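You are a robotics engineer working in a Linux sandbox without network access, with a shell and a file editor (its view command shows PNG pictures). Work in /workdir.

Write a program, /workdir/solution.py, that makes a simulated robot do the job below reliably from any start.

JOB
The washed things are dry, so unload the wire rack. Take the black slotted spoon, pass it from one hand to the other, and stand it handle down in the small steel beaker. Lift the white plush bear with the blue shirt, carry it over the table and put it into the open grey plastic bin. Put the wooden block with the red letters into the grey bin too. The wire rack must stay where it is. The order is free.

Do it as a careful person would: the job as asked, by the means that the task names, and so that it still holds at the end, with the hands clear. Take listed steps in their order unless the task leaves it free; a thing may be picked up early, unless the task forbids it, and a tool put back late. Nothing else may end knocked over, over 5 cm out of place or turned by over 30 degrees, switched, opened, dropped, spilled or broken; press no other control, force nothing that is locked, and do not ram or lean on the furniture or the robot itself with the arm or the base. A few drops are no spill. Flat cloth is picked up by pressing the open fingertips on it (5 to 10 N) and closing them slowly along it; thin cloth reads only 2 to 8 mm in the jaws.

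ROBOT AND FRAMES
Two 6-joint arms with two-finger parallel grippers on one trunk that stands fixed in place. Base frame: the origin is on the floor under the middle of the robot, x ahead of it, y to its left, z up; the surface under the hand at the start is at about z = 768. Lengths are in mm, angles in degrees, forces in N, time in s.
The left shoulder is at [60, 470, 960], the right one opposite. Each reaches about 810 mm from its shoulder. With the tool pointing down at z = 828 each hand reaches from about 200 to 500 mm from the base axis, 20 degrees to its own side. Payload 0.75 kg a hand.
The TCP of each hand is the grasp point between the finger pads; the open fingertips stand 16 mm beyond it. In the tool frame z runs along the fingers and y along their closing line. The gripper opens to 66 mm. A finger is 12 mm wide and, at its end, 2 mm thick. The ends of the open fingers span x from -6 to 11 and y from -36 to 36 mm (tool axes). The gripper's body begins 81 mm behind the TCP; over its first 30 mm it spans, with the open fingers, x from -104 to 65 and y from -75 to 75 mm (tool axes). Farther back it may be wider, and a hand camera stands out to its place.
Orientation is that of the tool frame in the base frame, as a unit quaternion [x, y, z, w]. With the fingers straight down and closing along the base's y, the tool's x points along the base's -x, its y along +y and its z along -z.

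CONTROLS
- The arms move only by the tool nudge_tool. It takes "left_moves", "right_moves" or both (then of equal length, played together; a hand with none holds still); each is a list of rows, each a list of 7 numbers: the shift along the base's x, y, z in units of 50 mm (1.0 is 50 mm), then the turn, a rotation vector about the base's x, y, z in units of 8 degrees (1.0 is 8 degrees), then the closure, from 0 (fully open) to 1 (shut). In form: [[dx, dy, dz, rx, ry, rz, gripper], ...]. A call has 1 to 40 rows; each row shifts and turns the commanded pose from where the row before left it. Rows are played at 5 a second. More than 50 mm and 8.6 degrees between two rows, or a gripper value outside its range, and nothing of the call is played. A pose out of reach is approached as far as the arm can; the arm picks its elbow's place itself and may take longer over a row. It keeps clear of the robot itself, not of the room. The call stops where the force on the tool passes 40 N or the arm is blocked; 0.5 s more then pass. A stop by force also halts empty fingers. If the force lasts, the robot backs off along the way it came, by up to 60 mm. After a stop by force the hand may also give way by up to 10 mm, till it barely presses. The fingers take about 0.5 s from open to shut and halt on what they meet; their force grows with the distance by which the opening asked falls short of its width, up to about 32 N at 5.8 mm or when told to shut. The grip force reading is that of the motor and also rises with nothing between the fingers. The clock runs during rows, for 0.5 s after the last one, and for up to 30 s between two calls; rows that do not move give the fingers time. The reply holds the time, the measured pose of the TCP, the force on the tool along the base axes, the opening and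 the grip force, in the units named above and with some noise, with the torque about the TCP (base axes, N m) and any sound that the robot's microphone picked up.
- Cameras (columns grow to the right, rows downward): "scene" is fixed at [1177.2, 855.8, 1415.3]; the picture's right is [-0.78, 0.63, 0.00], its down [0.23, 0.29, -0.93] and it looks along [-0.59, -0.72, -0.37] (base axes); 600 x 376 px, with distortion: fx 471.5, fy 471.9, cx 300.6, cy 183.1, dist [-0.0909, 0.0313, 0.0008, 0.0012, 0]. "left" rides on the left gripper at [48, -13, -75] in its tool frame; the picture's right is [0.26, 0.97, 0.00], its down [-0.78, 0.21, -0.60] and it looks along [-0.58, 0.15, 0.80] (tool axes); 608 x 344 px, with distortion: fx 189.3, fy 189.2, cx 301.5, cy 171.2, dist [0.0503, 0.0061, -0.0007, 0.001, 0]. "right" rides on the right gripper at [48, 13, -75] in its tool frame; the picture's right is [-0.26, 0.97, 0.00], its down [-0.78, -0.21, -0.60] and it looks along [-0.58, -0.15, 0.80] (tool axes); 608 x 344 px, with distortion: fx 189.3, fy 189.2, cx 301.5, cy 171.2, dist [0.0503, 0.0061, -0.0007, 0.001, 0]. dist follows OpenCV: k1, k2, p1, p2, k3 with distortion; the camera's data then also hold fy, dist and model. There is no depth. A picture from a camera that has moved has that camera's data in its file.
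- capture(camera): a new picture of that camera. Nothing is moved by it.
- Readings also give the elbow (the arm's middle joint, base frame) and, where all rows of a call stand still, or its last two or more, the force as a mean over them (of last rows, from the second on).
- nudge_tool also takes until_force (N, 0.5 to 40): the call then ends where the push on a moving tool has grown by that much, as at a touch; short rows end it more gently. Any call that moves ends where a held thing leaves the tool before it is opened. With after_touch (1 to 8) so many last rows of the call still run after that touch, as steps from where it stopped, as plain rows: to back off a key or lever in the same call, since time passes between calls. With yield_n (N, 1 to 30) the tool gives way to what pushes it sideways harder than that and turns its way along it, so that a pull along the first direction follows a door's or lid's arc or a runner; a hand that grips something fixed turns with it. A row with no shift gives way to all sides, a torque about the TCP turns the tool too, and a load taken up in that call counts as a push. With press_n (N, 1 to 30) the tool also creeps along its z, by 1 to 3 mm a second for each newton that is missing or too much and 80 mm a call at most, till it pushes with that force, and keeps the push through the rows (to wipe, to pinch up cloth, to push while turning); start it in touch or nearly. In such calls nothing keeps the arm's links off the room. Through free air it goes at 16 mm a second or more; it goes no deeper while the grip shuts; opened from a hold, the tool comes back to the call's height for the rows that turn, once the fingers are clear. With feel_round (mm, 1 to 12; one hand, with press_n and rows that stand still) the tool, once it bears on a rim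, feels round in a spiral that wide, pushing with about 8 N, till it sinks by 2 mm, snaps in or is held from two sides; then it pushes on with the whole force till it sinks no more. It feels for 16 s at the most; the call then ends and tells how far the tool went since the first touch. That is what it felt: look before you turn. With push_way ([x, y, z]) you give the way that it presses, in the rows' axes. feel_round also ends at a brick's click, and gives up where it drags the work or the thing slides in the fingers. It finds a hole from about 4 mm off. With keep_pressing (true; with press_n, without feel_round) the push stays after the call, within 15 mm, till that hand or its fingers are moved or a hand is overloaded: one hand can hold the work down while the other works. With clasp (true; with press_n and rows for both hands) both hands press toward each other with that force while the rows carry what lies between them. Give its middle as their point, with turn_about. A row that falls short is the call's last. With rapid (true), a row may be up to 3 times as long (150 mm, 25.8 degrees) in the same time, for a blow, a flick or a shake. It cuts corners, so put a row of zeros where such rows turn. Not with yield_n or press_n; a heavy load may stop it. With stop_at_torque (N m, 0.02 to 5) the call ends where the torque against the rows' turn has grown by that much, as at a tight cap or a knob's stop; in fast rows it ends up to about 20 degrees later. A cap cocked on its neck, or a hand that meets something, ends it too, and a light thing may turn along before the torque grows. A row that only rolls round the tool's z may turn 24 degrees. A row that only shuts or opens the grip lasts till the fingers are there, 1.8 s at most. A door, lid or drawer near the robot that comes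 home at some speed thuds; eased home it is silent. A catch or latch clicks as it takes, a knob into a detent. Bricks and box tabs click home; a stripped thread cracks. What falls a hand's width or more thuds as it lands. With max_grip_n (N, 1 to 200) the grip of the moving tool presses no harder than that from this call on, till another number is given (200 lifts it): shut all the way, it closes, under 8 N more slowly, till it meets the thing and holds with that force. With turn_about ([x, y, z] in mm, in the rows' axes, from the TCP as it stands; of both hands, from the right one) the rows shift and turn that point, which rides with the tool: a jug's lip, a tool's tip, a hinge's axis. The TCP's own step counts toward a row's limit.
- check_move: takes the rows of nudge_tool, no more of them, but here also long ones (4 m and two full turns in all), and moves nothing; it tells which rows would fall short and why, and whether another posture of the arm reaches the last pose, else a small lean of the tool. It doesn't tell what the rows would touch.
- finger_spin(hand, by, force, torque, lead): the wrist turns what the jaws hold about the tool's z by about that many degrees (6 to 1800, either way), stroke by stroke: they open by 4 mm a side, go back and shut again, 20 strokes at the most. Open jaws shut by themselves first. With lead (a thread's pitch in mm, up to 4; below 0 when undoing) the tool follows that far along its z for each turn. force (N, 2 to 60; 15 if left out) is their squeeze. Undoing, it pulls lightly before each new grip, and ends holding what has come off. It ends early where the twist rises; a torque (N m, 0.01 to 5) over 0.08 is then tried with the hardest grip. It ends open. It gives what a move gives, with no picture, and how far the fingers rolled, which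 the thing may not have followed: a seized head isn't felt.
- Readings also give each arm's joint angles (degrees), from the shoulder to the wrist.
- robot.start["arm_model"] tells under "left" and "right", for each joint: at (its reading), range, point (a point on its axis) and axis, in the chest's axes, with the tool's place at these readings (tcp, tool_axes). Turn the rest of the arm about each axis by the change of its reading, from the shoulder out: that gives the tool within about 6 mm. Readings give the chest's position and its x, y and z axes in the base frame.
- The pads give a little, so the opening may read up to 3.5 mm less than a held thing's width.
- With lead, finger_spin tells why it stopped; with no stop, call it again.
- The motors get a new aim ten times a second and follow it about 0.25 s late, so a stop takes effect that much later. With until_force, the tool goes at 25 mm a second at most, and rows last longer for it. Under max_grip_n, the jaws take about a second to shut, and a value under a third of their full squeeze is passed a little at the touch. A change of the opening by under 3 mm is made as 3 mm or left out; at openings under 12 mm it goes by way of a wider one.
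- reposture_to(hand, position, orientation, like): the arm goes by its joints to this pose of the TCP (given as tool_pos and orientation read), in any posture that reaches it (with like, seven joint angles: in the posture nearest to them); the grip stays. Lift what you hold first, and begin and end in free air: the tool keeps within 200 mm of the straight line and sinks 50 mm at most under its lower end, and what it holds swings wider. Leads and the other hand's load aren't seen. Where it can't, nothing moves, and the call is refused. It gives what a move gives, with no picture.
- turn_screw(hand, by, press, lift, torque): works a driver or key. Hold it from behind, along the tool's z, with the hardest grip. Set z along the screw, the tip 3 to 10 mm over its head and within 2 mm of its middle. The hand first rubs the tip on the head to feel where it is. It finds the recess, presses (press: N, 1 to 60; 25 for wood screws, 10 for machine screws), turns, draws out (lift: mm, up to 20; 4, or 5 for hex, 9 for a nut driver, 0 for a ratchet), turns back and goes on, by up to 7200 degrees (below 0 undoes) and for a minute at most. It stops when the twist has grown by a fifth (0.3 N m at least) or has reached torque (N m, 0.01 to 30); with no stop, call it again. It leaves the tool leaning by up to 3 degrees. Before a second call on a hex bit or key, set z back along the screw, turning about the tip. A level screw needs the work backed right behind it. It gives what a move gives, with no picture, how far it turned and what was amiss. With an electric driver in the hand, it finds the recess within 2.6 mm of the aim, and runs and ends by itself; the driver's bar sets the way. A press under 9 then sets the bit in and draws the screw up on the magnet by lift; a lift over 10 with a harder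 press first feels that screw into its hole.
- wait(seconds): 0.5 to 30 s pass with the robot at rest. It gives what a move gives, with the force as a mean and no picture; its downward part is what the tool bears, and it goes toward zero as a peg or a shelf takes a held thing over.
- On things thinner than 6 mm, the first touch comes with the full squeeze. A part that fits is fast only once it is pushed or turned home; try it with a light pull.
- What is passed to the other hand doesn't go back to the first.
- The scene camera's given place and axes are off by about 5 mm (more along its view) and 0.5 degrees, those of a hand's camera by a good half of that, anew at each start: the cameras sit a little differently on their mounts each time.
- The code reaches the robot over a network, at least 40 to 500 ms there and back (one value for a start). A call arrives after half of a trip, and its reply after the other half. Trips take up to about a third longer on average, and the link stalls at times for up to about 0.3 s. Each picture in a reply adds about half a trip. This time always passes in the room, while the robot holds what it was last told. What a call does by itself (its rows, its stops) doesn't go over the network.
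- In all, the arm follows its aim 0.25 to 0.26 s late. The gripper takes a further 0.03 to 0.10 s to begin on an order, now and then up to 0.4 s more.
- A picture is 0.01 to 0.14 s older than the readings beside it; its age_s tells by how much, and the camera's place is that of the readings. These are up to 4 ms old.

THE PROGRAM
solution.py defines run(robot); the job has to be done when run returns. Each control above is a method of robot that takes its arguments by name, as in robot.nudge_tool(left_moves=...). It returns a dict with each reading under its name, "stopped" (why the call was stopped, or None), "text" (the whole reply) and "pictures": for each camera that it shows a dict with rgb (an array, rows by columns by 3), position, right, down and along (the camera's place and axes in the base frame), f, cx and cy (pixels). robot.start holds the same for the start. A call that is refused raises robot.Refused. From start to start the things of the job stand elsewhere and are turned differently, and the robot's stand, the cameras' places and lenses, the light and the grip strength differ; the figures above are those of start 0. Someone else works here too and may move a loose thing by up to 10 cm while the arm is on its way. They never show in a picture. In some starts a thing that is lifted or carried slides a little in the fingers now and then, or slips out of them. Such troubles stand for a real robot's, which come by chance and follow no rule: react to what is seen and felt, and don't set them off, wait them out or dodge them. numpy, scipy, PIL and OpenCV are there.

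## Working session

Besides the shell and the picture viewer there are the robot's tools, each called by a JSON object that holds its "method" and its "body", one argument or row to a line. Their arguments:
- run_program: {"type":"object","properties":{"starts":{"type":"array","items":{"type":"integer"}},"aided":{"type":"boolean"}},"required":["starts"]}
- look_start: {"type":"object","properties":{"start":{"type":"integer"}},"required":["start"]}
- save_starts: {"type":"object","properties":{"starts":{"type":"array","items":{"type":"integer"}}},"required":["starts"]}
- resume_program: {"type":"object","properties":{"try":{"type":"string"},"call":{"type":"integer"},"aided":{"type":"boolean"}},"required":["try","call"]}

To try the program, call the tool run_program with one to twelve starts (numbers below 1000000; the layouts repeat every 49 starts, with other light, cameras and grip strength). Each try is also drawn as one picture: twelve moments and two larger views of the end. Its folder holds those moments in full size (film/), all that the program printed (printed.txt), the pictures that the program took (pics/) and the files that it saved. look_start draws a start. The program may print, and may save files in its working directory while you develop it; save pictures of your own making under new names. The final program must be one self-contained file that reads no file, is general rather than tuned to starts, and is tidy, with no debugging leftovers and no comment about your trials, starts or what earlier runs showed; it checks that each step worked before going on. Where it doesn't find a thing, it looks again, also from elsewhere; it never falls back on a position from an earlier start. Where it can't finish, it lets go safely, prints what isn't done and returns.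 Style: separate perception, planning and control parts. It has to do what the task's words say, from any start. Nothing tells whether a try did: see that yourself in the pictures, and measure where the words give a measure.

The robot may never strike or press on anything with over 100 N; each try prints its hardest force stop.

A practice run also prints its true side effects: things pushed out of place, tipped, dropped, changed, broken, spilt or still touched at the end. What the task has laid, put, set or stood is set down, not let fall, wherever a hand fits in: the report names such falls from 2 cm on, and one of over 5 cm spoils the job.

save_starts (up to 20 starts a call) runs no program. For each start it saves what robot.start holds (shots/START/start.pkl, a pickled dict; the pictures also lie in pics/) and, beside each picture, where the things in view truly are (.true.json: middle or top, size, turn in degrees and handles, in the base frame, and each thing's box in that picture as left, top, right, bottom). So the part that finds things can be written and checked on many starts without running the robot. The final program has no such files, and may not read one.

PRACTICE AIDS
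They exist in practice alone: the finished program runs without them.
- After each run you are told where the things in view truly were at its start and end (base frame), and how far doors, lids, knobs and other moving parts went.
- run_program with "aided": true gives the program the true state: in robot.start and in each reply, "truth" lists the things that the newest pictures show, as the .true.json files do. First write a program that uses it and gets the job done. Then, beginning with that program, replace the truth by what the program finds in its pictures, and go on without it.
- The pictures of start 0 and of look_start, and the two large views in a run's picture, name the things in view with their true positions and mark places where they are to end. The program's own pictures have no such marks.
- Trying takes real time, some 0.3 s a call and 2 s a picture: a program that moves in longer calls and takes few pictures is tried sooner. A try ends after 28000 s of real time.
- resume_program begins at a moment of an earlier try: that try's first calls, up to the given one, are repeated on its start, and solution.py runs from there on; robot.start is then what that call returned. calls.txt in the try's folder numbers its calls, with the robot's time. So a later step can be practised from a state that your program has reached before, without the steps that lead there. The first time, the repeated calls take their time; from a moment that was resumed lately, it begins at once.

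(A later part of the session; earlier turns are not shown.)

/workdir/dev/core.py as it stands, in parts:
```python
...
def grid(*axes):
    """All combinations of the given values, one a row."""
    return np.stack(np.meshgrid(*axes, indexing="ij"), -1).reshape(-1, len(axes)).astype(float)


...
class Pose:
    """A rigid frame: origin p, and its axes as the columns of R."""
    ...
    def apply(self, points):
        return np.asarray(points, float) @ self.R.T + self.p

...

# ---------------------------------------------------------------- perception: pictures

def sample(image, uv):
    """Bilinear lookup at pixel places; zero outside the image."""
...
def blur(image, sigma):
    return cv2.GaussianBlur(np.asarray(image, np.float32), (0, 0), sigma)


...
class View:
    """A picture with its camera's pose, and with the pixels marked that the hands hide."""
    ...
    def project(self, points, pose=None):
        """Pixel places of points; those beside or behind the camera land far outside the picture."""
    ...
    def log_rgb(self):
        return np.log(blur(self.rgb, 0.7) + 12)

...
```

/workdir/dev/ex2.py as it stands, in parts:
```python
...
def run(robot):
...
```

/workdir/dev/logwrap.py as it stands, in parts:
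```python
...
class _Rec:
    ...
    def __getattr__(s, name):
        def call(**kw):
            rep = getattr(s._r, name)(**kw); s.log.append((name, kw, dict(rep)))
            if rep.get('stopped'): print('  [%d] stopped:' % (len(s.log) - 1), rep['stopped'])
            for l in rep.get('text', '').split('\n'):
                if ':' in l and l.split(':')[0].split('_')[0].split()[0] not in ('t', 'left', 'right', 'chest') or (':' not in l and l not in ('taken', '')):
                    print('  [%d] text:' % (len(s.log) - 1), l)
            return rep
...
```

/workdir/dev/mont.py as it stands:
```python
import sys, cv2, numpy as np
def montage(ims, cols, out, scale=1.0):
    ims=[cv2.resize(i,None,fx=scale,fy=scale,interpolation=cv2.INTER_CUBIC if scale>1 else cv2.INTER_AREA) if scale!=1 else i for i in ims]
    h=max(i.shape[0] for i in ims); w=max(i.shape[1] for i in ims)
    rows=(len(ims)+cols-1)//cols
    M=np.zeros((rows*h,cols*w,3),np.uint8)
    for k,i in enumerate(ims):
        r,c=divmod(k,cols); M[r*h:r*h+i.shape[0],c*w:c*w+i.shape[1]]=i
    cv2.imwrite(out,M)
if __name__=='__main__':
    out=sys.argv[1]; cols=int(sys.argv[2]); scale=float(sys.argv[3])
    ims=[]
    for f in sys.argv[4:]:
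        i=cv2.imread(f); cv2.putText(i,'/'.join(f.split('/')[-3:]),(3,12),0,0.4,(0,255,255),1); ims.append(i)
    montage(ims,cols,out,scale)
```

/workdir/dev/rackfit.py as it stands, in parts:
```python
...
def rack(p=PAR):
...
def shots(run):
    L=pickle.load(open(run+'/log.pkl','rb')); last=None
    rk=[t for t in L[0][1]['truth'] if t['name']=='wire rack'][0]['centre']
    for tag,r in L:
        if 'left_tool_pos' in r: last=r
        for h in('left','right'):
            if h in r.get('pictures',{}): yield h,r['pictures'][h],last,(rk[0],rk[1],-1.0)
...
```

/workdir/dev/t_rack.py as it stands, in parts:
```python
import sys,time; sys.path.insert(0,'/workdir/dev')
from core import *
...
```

```bash
cd /workdir; sed -i "s/not in ('t', 'left', 'right', 'chest')/not in ('t', 'left', 'right', 'chest', 'stops')/" dev/logwrap.py; grep -v "stops so far" runs/006_start36/printed.txt | head -24 | cut -c1-330; python3 dev/mont.py view/a.png 4 0.75 $(ls runs/006_start36/pics/*right.png | tail -n +2) $(ls runs/006_start36/pics/*left.png | tail -n 2)
```

```text
right True
left True
left [-62.2  60.7  76.9   9.4  50.1 -21.7] err [ 1.3  1.4 -0.4 -3.1  0.8 -9.9] [  1.6   1.   -0.4  -3.9   1.2 -10.3] fit True [ 0.5 -0.4 -0.  -1.2 -0.  -0.6]
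left [-38.6  56.1  73.9 -28.2  55.8  64. ] err [-0.   1.6 -0.6 -4.6  4.4  2.4] [-0.1  1.6 -0.7 -4.9  5.3  1.1] fit True [-0.2 -0.   0.1 -0.3  0.9 -2.2]
skip 601.1407723305705 [-73.1  26.3  14.3  14.5  97.3 -70.6]
right [41.3 55.8 65.4 -6.9 72.9 42.9] err [-0.1  0.5 -0.1 -6.7 -3.1 -1.2] [ 0.1 -0.3  0.1 -0.1  0.2 -1.8] fit True [ 0.3 -0.7 -0.1 -2.  -0.  -3.2]
right [ 33.3  56.2  71.3   2.2  65.1 -12.4] err [-0.   1.4  0.1 -2.3  0.2 -7.3] [ 0.4 -0.1 -0.3  0.3 -0.5  1.2] fit True [ 0.  -0.3 -0.5 -0.7  0.   1.1]
right [ 27.6  49.6  60.6   9.2  74.5 -64.5] err [ 0.2  1.5  0.1 -4.4 -2.1 -0.1] [-0.4 -0.   0.   1.9  0.2 -0.3] fit True [-0.1  0.4  0.   3.   0.8  0.2]
right [  33.    40.    42.4    0.    87.5 -102. ] err [-0.3  2.  -0.4 -1.7 -2.7 -1.2] [-0.4  0.4  0.3 -0.4  0.5 -1.8] fit True [-0.1 -0.1  0.3  2.4  0.3  1.9]
right [  38.    48.1   57.    -7.7   74.5 -130.4] err [ -2.4   3.1  -0.6  -1.2  -2.3 -17.7] [ 0.   0.2  0.3  0.7  0.5 -0.2] fit True [ 0.4  0.3 -0.1  2.5 -1.3 -2.7]
right [  33.7   37.3   39.4    0.    87.9 -146.3] err [-1.5  1.3  0.  -4.1 -1.2 -1.1] [-0.3  0.2  0.2  0.8 -1.2 -0.8] fit True [-0.1  0.3  0.1  2.9  0.7 -0.8]
skip 609.8089180807573 [  30.8   15.     0.     5.6  113.5 -147.3]
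  [39] stopped: stopped in row 3 (right hand): the force on the tool passed its limit at 40 N (the readings are from after the stop); the commanded pose is now the measured one
  [39] text: stopped in row 3 (right hand): the force on the tool passed its limit at 40 N (the readings are from after the stop); the commanded pose is now the measured one
right [  28.1   29.4   26.2    8.6   98.4 -121.1] err [-0.9  1.6  0.5 -2.  -1.6 -0.5] [-0.4  0.5  0.2  0.3 -0.6 -5.5] fit True [-0.6 -0.2  0.4  1.   1.   2.3]
right [ 38.7  31.8  29.9  -7.9  98.1 -52. ] err [-1.5 -0.2  0.7  0.5 -1.1  4.9] [ 0.   0.1  0.3 -0.3 -0.3  2.6] fit True [-0.1  0.1 -0.1 -0.6  0.1  0.6]
skip 604.2486655601089 [ 33.7  20.6   8.4   2.5 111.9  14.5]
right [36.3 39.8 42.1  0.  87.7 81.3] err [ -1.9   3.6   0.7   0.1   1.  -12.9] [ 0.1  0.2 -0.4  0.9 -0.4 -0.1] fit True [ 0.2 -0.2  0.  -0.5  0.   0.7]
right [ 35.8  36.6  36.4   0.   90.2 125.8] err [ 0.1  1.9  0.6 -1.2  0.9  5.9] [ 0.2 -0.5  0.1  0.   1.3  3.2] fit True [ 0.   0.1 -0.   0.7  0.8 -0.1]
right [ 27.4  48.2  60.1  14.   71.6 113.7] err [ -0.7   3.5   0.5   0.    0.5 -10.1] [ 0.1 -0.2 -0.1 -0.3  0.5 -0.3] fit True [ 0.5  0.   0.4  0.  -1.5 -1.6]
right [ 36.2  68.4  76.6  61.3  54.4 -79.5] err [-1.9 -0.3 -0.8 -0.   0.7  4.3] [-1.9 -0.3 -0.8 -0.   0.7  4.3] fit False [ 0. -0. -0.  0.  0.  0.]
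33.0
```

View /workdir/view/a.png

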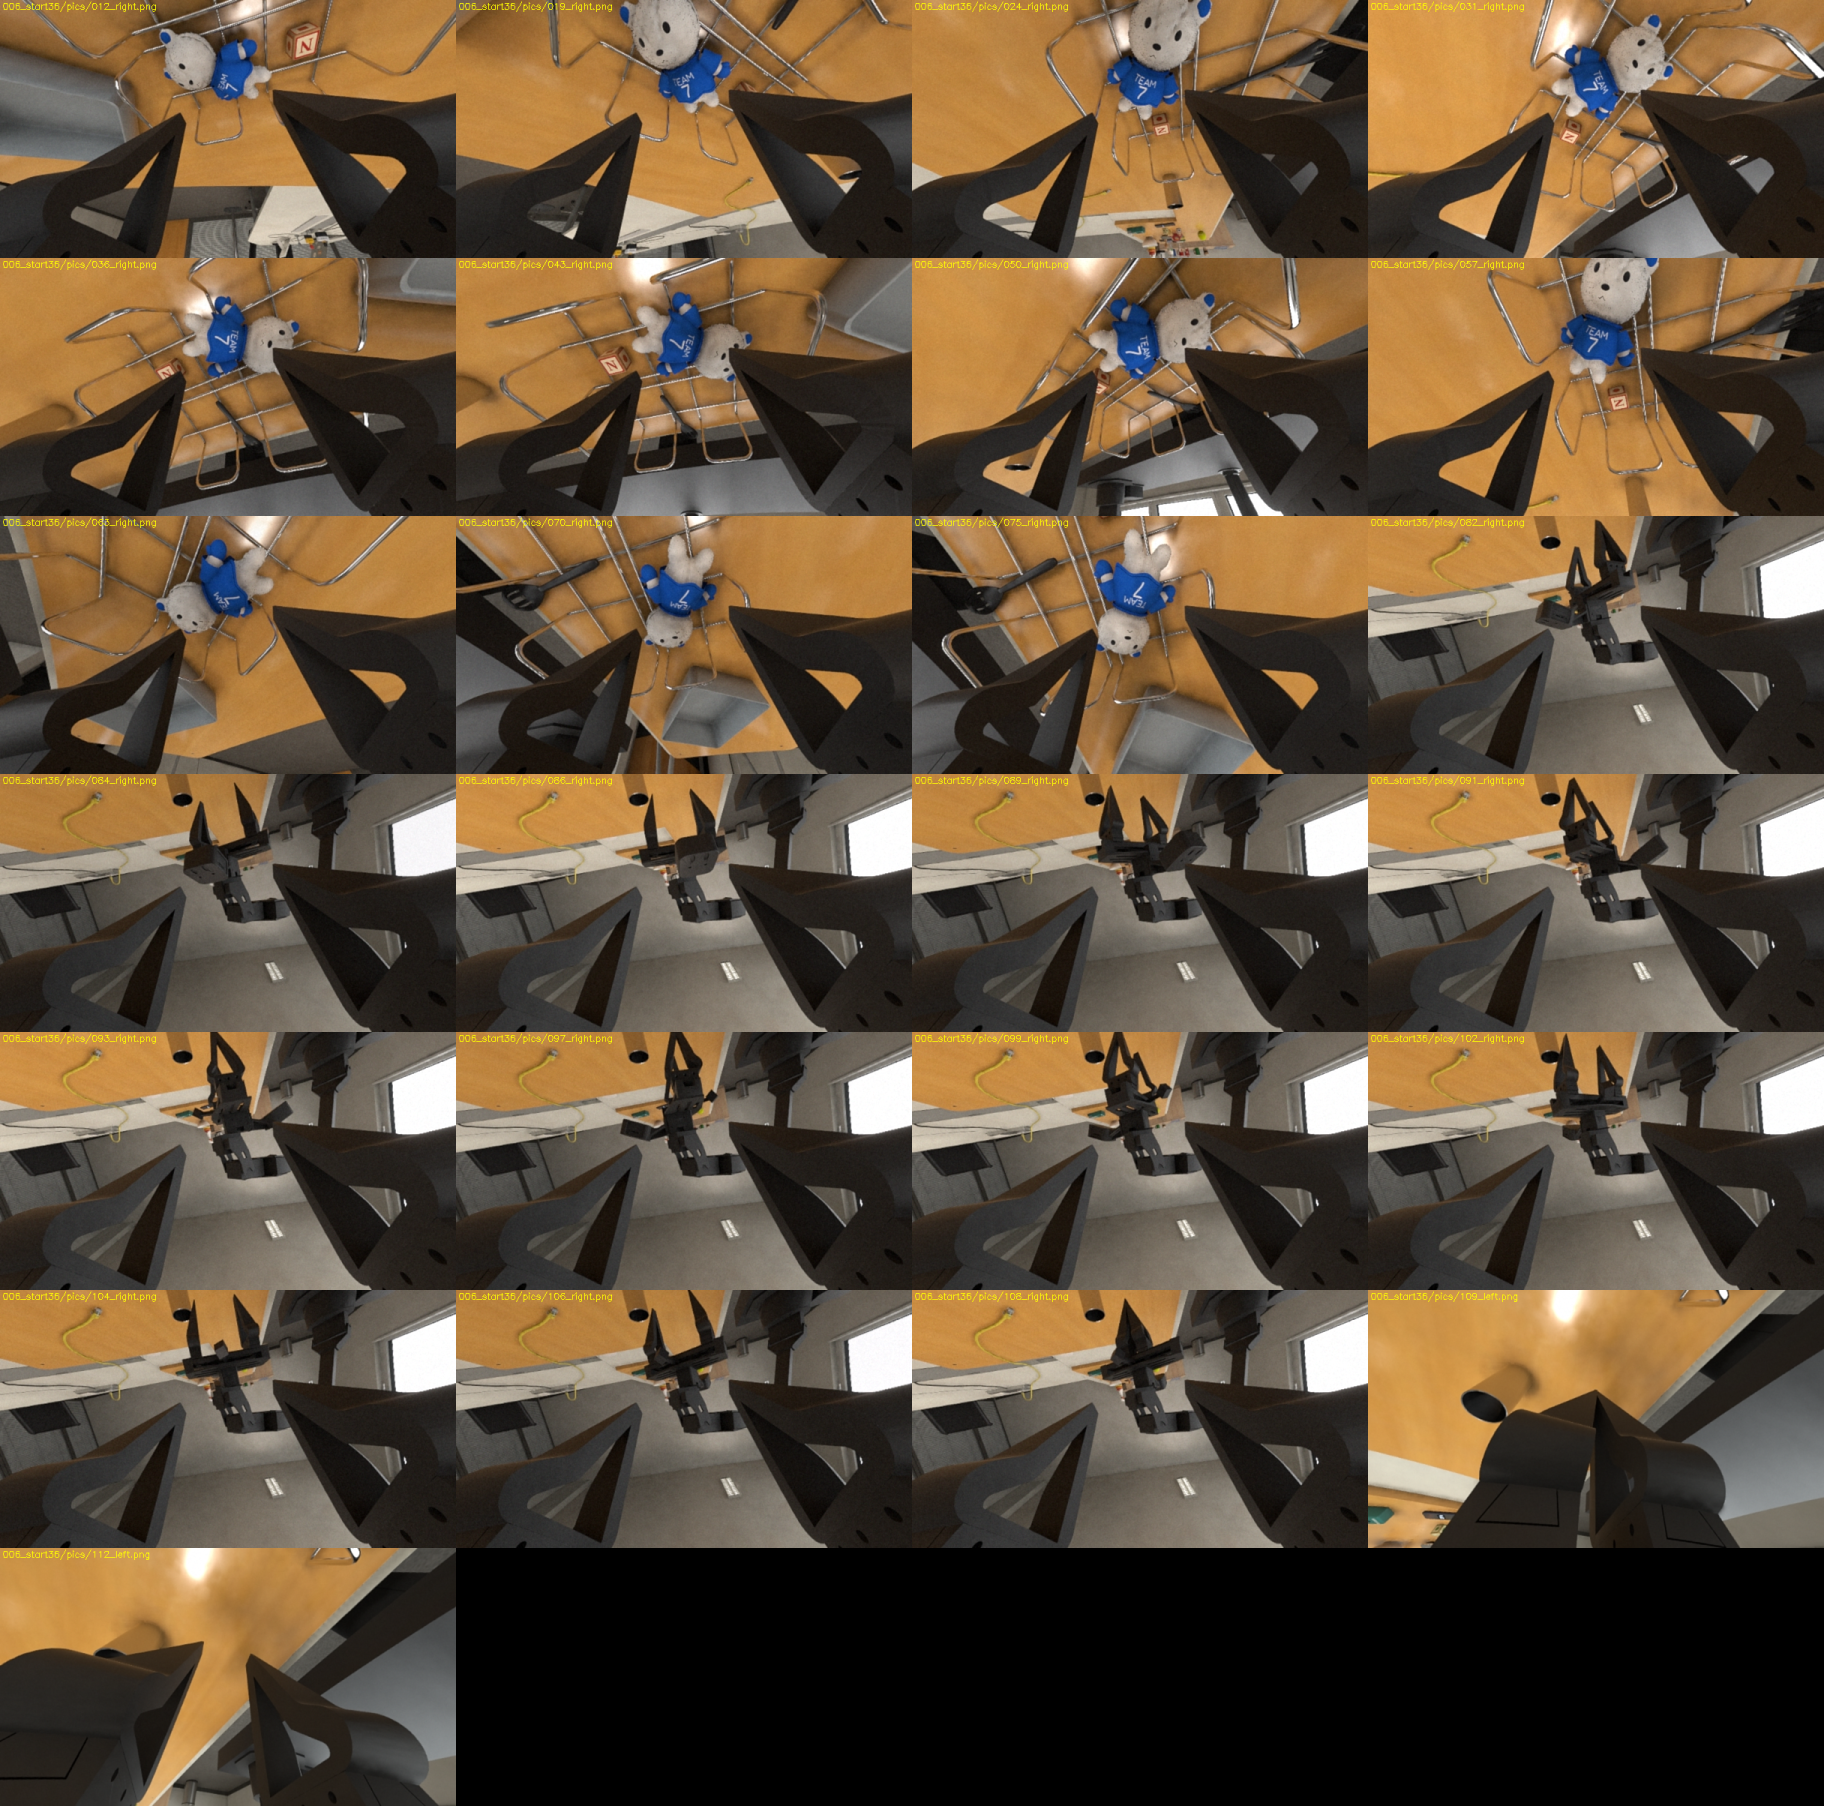

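```bash
cd /workdir; cat > dev/lg.py <<'E'
import sys,pickle,glob,time; sys.path.insert(0,'/workdir/dev')
from core import *
from mont import montage
np.set_printoptions(precision=1,suppress=True,linewidth=200)
def load(run):
    if not run.startswith('/'): run='/workdir/runs/'+run
    log,V=pickle.load(open(run+'/log.pkl','rb'))[:2]; out=[]
    for d in V:
        rep=log[d['n']][2]
        if d['side'] not in rep.get('pictures',{}): rep=log[0][2]
        v=View(rep['pictures'][d['side']],Pose(*d['pose'])); v.side=d['side']; v.n=d['n']; v.fitted=d['fitted']
        v.rack=Pose(*d['rack']) if d['rack'] else None; v.hands={h:(Pose(p,R),w) for h,(p,R,w) in d['hands'].items()}
        v.clear=np.unpackbits(d['clear'])[:v.clear.size].reshape(v.clear.shape).astype(np.float32); v.truth=rep.get('truth'); out.append(v)
    return log,out
def gridimg(M,A,B,sc=3,step=20,label=''):
    im=cv2.resize((np.clip(M,0,1)*255).astype(np.uint8),None,fx=sc,fy=sc,interpolation=cv2.INTER_LINEAR)
    if im.ndim==2: im=cv2.cvtColor(im,8)
    for a in range(int(np.ceil(A[0]/step))*step,int(A[-1]),step):
        r=int(((a-A[0])/(A[1]-A[0])+.5)*sc); cv2.line(im,(0,r),(2000,r),(0,110,0),1); cv2.putText(im,str(a),(0,r),0,.35,(0,255,255))
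    for b in range(int(np.ceil(B[0]/step))*step,int(B[-1]),step):
        r=int(((b-B[0])/(B[1]-B[0])+.5)*sc); cv2.line(im,(r,0),(r,2000),(0,110,0),1); cv2.putText(im,str(b),(r,10),0,.35,(0,255,255))
    cv2.putText(im,label,(im.shape[1]-70,im.shape[0]-8),0,.7,(0,255,255),2); return im
E
python3 - <<'E'
import sys; sys.path.insert(0,'/workdir/dev')
from lg import *
log,V=load('006_start36')
T=[v for v in V if v.side=='right'][-12:-1]
X=np.arange(-130,91,2.);Y=np.arange(-90,91,2.);Z=np.arange(-220,25,2.); G=grid(X,Y,Z); acc=0
for v in T:
    P=v.hands['left'][0].apply(G); r=sample(blur(v.rgb.max(2),.5),v.project(P)); acc=acc+np.clip((r-70)/30,0,1)
A=np.clip(1-acc/1.5,0,1).reshape(len(X),len(Y),len(Z))
ims=[gridimg(A.max(1).T,Z,X,4,label='xz'),gridimg(A.max(0).T,Z,Y,4,label='yz')]
for z in (-20,-40,-60,-76,-90,-110): ims.append(gridimg(A[:,:,list(Z).index(z)],X,Y,4,label=str(z)))
montage(ims,4,'view/a.png')
B=[v for v in V if v.fitted]
X=np.arange(0,141,1.5);Y=np.arange(-110,51,1.5);Z=np.arange(0,81,2.); G=grid(X,Y,Z); no=0; bl=0; n=0
for v in B:
    uv=v.project(v.rack.apply(G)); s=sample(v.clear,uv); g=sample(v.log_rgb[...,2]-v.log_rgb[...,0],uv)
    no=no+s*(g<-.45); bl=bl+s*(g>.4); n=n+s
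A=np.clip(1-no/2.,0,1).reshape(len(X),len(Y),len(Z)); Bl=(bl/np.maximum(n,1)).reshape(A.shape); ims=[]
for z in [10,18,26,34,42,50,58,66]:
    k=list(Z).index(z); a=A[:,:,k]; b=Bl[:,:,k]; ims.append(gridimg(np.stack([a,a*(1-b),a*(1-b)],-1),X,Y,4,label=str(z)))
montage(ims,4,'view/b.png')
E
```

```text
(no output)
```

View /workdir/view/a.png

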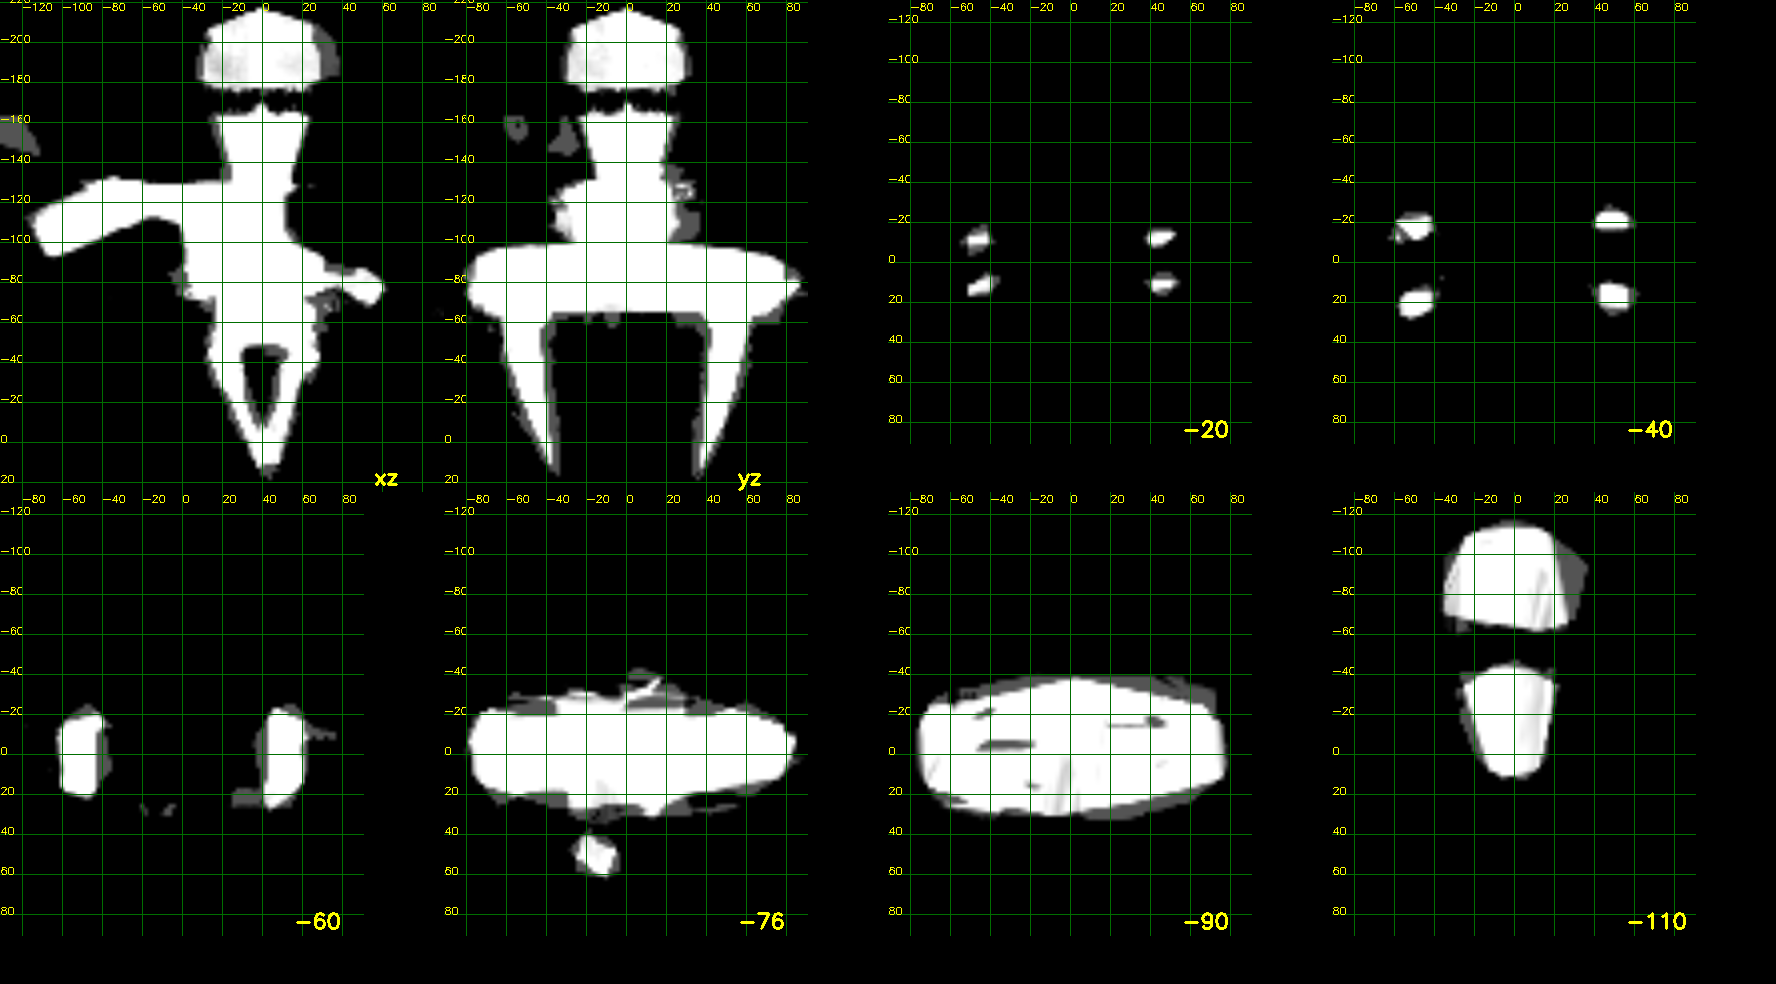

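View /workdir/view/b.png

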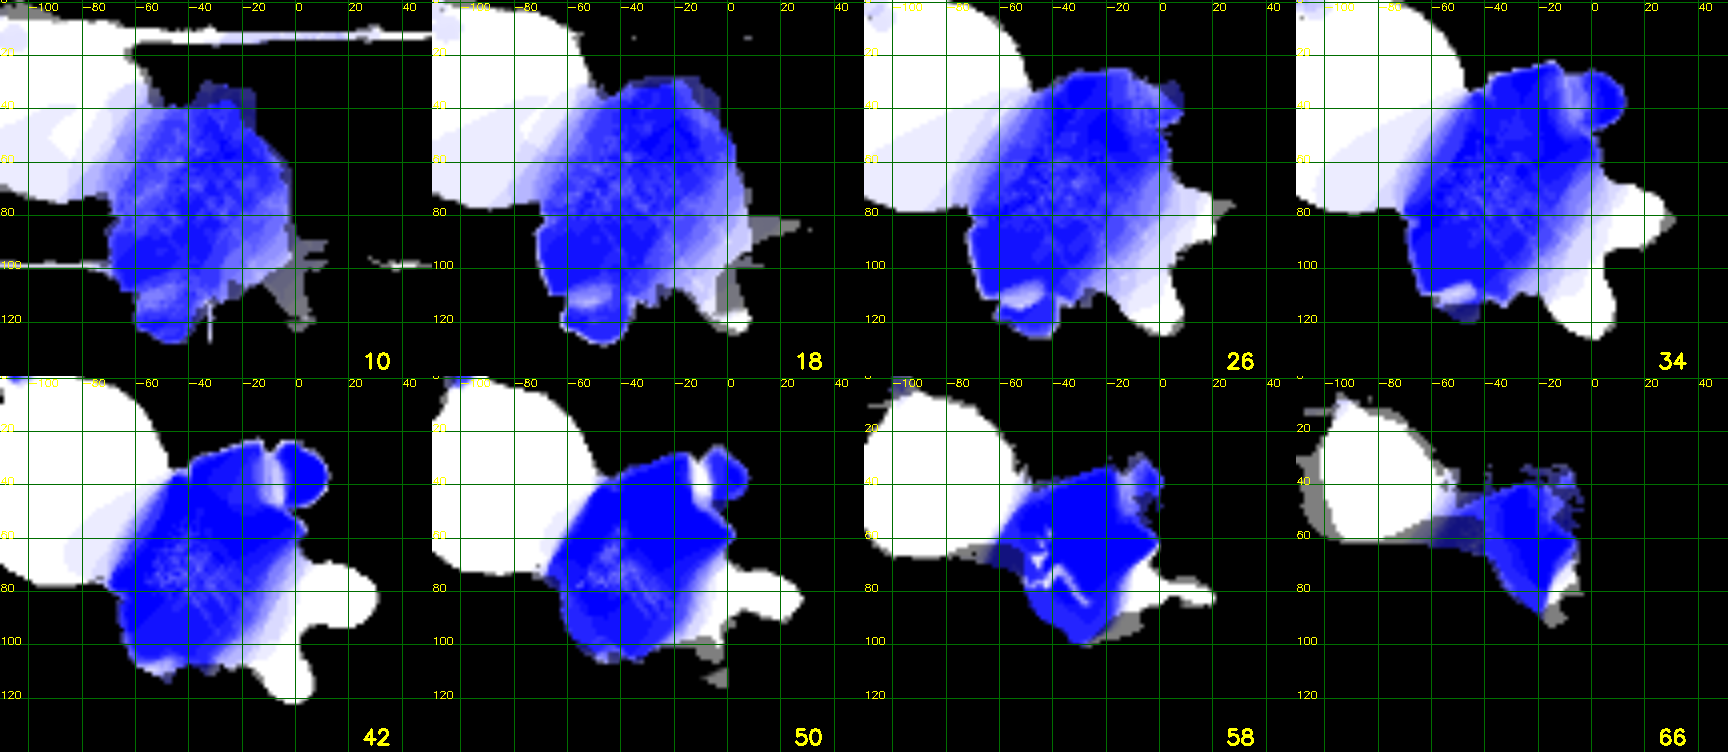

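```bash
cd /workdir && ls -la . src dev && cat src/00_head.py src/10_geometry.py src/15_shapes.py
```

```text
.:
total 68
drwxr-xr-x  9 agent agent  4096 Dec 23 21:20 .
drwxr-xr-x 22 root  root   4096 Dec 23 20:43 ..
drwxr-xr-x  3 agent agent  4096 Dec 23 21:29 dev
drwxr-xr-x  2 agent agent  4096 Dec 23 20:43 pics
drwxr-xr-x  6 agent agent  4096 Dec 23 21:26 runs
drwxr-xr-x 62 agent agent  4096 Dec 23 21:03 shots
-rw-r--r--  1 agent agent 29786 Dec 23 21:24 solution.py
drwxr-xr-x  2 agent agent  4096 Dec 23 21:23 src
drwxr-xr-x  3 agent agent  4096 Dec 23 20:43 start0
drwxr-xr-x  2 agent agent  4096 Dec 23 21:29 view

dev:
total 61352
drwxr-xr-x 3 agent agent     4096 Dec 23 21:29 .
drwxr-xr-x 9 agent agent     4096 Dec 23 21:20 ..
drwxr-xr-x 2 agent agent     4096 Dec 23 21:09 __pycache__
-rw-r--r-- 1 agent agent     1047 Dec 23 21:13 ba.py
-rw-r--r-- 1 agent agent  5272400 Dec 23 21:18 bear.npy
-rwxr-xr-x 1 agent agent      170 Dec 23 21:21 build.sh
-rw-r--r-- 1 agent agent     2054 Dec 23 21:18 carve.py
-rw-r--r-- 1 agent agent    26378 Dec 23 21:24 core.py
-rw-r--r-- 1 agent agent     1996 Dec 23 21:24 ex2.py
-rw-r--r-- 1 agent agent     2093 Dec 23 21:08 explore_head.py
-rw-r--r-- 1 agent agent 42586189 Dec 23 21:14 fits.pkl
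-rw-r--r-- 1 agent agent     1753 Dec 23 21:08 geo.py
-rw-r--r-- 1 agent agent     1893 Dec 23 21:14 kfit.py
-rw-r--r-- 1 agent agent     1530 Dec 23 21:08 kin.py
-rw-r--r-- 1 agent agent     1473 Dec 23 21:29 lg.py
-rw-r--r-- 1 agent agent     1421 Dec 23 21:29 logwrap.py
-rw-r--r-- 1 agent agent      751 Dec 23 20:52 mont.py
-rw-r--r-- 1 agent agent     5703 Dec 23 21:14 rackfit.py
-rw-r--r-- 1 agent agent  6912128 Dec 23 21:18 spoon.npy
-rw-r--r-- 1 agent agent     1071 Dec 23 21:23 t_rack.py
-rw-r--r-- 1 agent agent      638 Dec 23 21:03 tab.py
-rw-r--r-- 1 agent agent     2272 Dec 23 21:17 tips.py
-rw-r--r-- 1 agent agent  7932272 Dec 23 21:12 vote.npy
-rw-r--r-- 1 agent agent     1507 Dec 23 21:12 vote.py

src:
total 44
drwxr-xr-x 2 agent agent  4096 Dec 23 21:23 .
drwxr-xr-x 9 agent agent  4096 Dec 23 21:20 ..
-rw-r--r-- 1 agent agent   682 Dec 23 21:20 00_head.py
-rw-r--r-- 1 agent agent  4184 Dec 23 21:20 10_geometry.py
-rw-r--r-- 1 agent agent  2402 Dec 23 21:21 15_shapes.py
-rw-r--r-- 1 agent agent 15391 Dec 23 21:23 20_view.py
-rw-r--r-- 1 agent agent  3719 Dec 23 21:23 40_control.py
"""Unload the wire rack: bear and block into the grey bin, spoon by way of both hands into the beaker.

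The parts: geometry, shapes of the things, perception, planning, control, and the job itself.
Lengths are in mm, angles in degrees. The arms' readings are off by some degrees, so each picture
that shows the rack also calibrates them; all places are kept in a frame that is fixed to the rack
and lies close to the base frame.
"""
from functools import cached_property

import cv2
import numpy as np
from scipy.optimize import least_squares
from scipy.spatial.transform import Rotation

TABLE = 768.0
UP = np.array([0.0, 0.0, 1.0])
SIDES = ("right", "left")
OPEN, SHUT = 0.0, 1.0


# ---------------------------------------------------------------- geometry

def unit(v):
    v = np.asarray(v, float)
    return v / (np.linalg.norm(v, axis=-1, keepdims=True) + 1e-12)


def norm(v):
    return float(np.linalg.norm(v))


def turn(rotvec):
    """Rotation matrix of a rotation vector in degrees."""
    return cv2.Rodrigues(np.radians(np.asarray(rotvec, float)))[0]


def heading(yaw):
    return np.array([np.cos(np.radians(yaw)), np.sin(np.radians(yaw)), 0.0])


def yaw_of(v):
    return float(np.degrees(np.arctan2(v[1], v[0])))


def flat(v):
    return np.array([v[0], v[1], 0.0])


def at_height(v, z):
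    return np.array([v[0], v[1], z], float)


def grid(*axes):
    """All combinations of the given values, one a row."""
    return np.stack(np.meshgrid(*axes, indexing="ij"), -1).reshape(-1, len(axes)).astype(float)


def hand_axes(yaw=0.0, lean=0.0, roll=0.0):
    """Tool axes with the fingers down, then leaning toward the heading yaw and rolled sideways."""
    return turn(yaw * UP) @ turn([0, -lean, 0]) @ turn([roll, 0, 0]) @ np.diag([-1.0, 1.0, -1.0])


class Pose:
    """A rigid frame: origin p, and its axes as the columns of R."""

    def __init__(self, p=(0, 0, 0), R=np.eye(3)):
        self.p, self.R = np.array(p, float), np.array(R, float)

    def __matmul__(self, other):
        return Pose(self.apply(other.p), self.R @ other.R)

    def inv(self):
        return Pose(-self.p @ self.R, self.R.T)

    def apply(self, points):
        return np.asarray(points, float) @ self.R.T + self.p

    def local(self, points):
        return (np.asarray(points, float) - self.p) @ self.R

    def shifted(self, step):
        return Pose(self.p + step, self.R)

    def twisted(self, twist, pivot=None):
        """This frame turned by twist[:3] about the pivot (or its origin), then shifted by twist[3:]."""
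        pivot, R = self.p if pivot is None else pivot, turn(twist[:3])
        return Pose(pivot + R @ (self.p - pivot) + twist[3:], R @ self.R)

    def minus(self, other):
        """The twist that takes the other frame to this one."""
        return np.r_[Rotation.from_matrix(self.R @ other.R.T).as_rotvec(degrees=True), self.p - other.p]

    def toward(self, other, share):
        return self.twisted(other.minus(self) * share)


class Kinematics:
    """One arm with its elbow up. Joints: waist, upper arm's rise, elbow, forearm roll, wrist bend, spin."""

    def __init__(self, start, side):
        model = start["arm_model"][side]
        points = np.array(model["point"], float)
        self.shoulder = points[1] + start["chest position"]
        self.upper, self.fore = norm(points[3] - points[1]), norm(points[5] - points[3])
        self.hand = norm(model["tcp"] - points[5])

    def stretch(self, pose):
        """Distance from the shoulder to the wrist."""
        return norm(pose.p - self.hand * pose.R[:, 2] - self.shoulder)

    def forward(self, q):
        waist = turn(q[0] * UP)
        upper, fore = waist @ turn([0, -q[1], 0]), waist @ turn([0, q[2] - q[1], 0])
        hand = fore @ turn([q[3], 0, 0]) @ turn([0, q[4], 0]) @ turn([q[5], 0, 0])
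        p = self.shoulder + self.upper * upper[:, 0] + self.fore * fore[:, 0] + self.hand * hand[:, 0]
        return Pose(p, np.c_[-hand[:, 2], hand[:, 1], hand[:, 0]])

    def inverse(self, pose):
        """Joint angles for a pose; beyond its reach the arm points there, stretched."""
        wrist = pose.p - self.hand * pose.R[:, 2] - self.shoulder
        a, b, d = self.upper, self.fore, norm(wrist)
        at_shoulder, at_wrist = np.degrees(np.arccos(np.clip(
            [(a * a + d * d - b * b) / (2 * a * d), (b * b + d * d - a * a) / (2 * b * d)], -1, 1)))
        waist, rise = yaw_of(wrist), np.degrees(np.arcsin(wrist[2] / d))
        fore = turn(waist * UP) @ turn([0, at_wrist - rise, 0])
        z = pose.R[:, 2] @ fore
        roll, bend = np.degrees([np.arctan2(z[1], -z[2]), np.arccos(np.clip(z[0], -1, 1))])
        y = pose.R[:, 1] @ fore @ turn([roll, 0, 0]) @ turn([0, bend, 0])
        return np.array([waist, rise + at_shoulder, at_shoulder + at_wrist, roll, bend,
                         np.degrees(np.arctan2(y[2], y[1]))])


# ---------------------------------------------------------------- shapes

def bent_wire(corners, radii, step):
    """Points and tangents along a closed wire with right-angled, rounded corners."""
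    corners, out = np.array(corners, float), []
    for i, (here, r) in enumerate(zip(corners, radii)):
        after, r_after = corners[(i + 1) % len(radii)], radii[(i + 1) % len(radii)]
        u, v = unit(here - corners[i - 1]), unit(after - here)
        count = max(1, round(1.6 * r / step))
        for t in (np.arange(count) + 0.5) / count * np.pi / 2:
            out.append((here + r * (u * (np.sin(t) - 1) + v * (1 - np.cos(t))), u * np.cos(t) + v * np.sin(t)))
        length = norm(after - here) - r - r_after
        count = round(length / step)
        out += [(here + v * (r + length * (k + 0.5) / count), v) for k in range(count)]
    return out


def rack_wires(step):
    """The rack: two loops of wire each way, their ends bent up. The origin is its middle, on the table."""
    out = []
    for order, half, inner, outer, low in (((0, 1, 2), 143.7, 32.1, 118.8, 2.5), ((1, 0, 2), 161.0, 12.0, 98.5, 7.2)):
        for sign in (-1, 1):
            a, b, top = sign * inner, sign * outer, 108.0
            corners = np.array([(half, a, low), (half, a, top), (half, b, top), (half, b, low),
                                (-half, b, low), (-half, b, top), (-half, a, top), (-half, a, low)])
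            out += bent_wire(corners[:, order], [5, 17.5, 17.5, 5] * 2, step)
    return np.array([o[0] for o in out]), np.array([o[1] for o in out])


RACK_POINTS, RACK_TANGENTS = rack_wires(9.0)


def camera_mount(side):
    """Where a hand's camera is meant to sit, in the tool frame."""
    s = 1 if side == "right" else -1
    axes = np.array([[-0.2561 * s, 0.9667, 0], [-0.7757, -0.2056 * s, -0.5967], [-0.5768, -0.1528 * s, 0.8025]])
    return Pose([48.2, 13.0 * s, -75.0], Rotation.from_matrix(axes.T).as_matrix())


def fingertip_outline(sign, width):
    """A fingertip as its camera sees it: a long edge, the two corners, the other long edge (tool frame)."""
    points = np.array([[14, 11.5, -9], [9, 0, 16], [-1.5, 0, 16], [-10.7, 2.6, -9]])
    return (points + [0, width / 2, 0]) * [1, sign, 1]


def finger_corners(sign, width):
    return (np.array([[9, 0, 16], [-1.5, 0, 16], [25, 0, -60], [-32, 0, -60], [25, 50, -60], [-32, 50, -60]]) + [0, width / 2, 0]) * [1, sign, 1]
```

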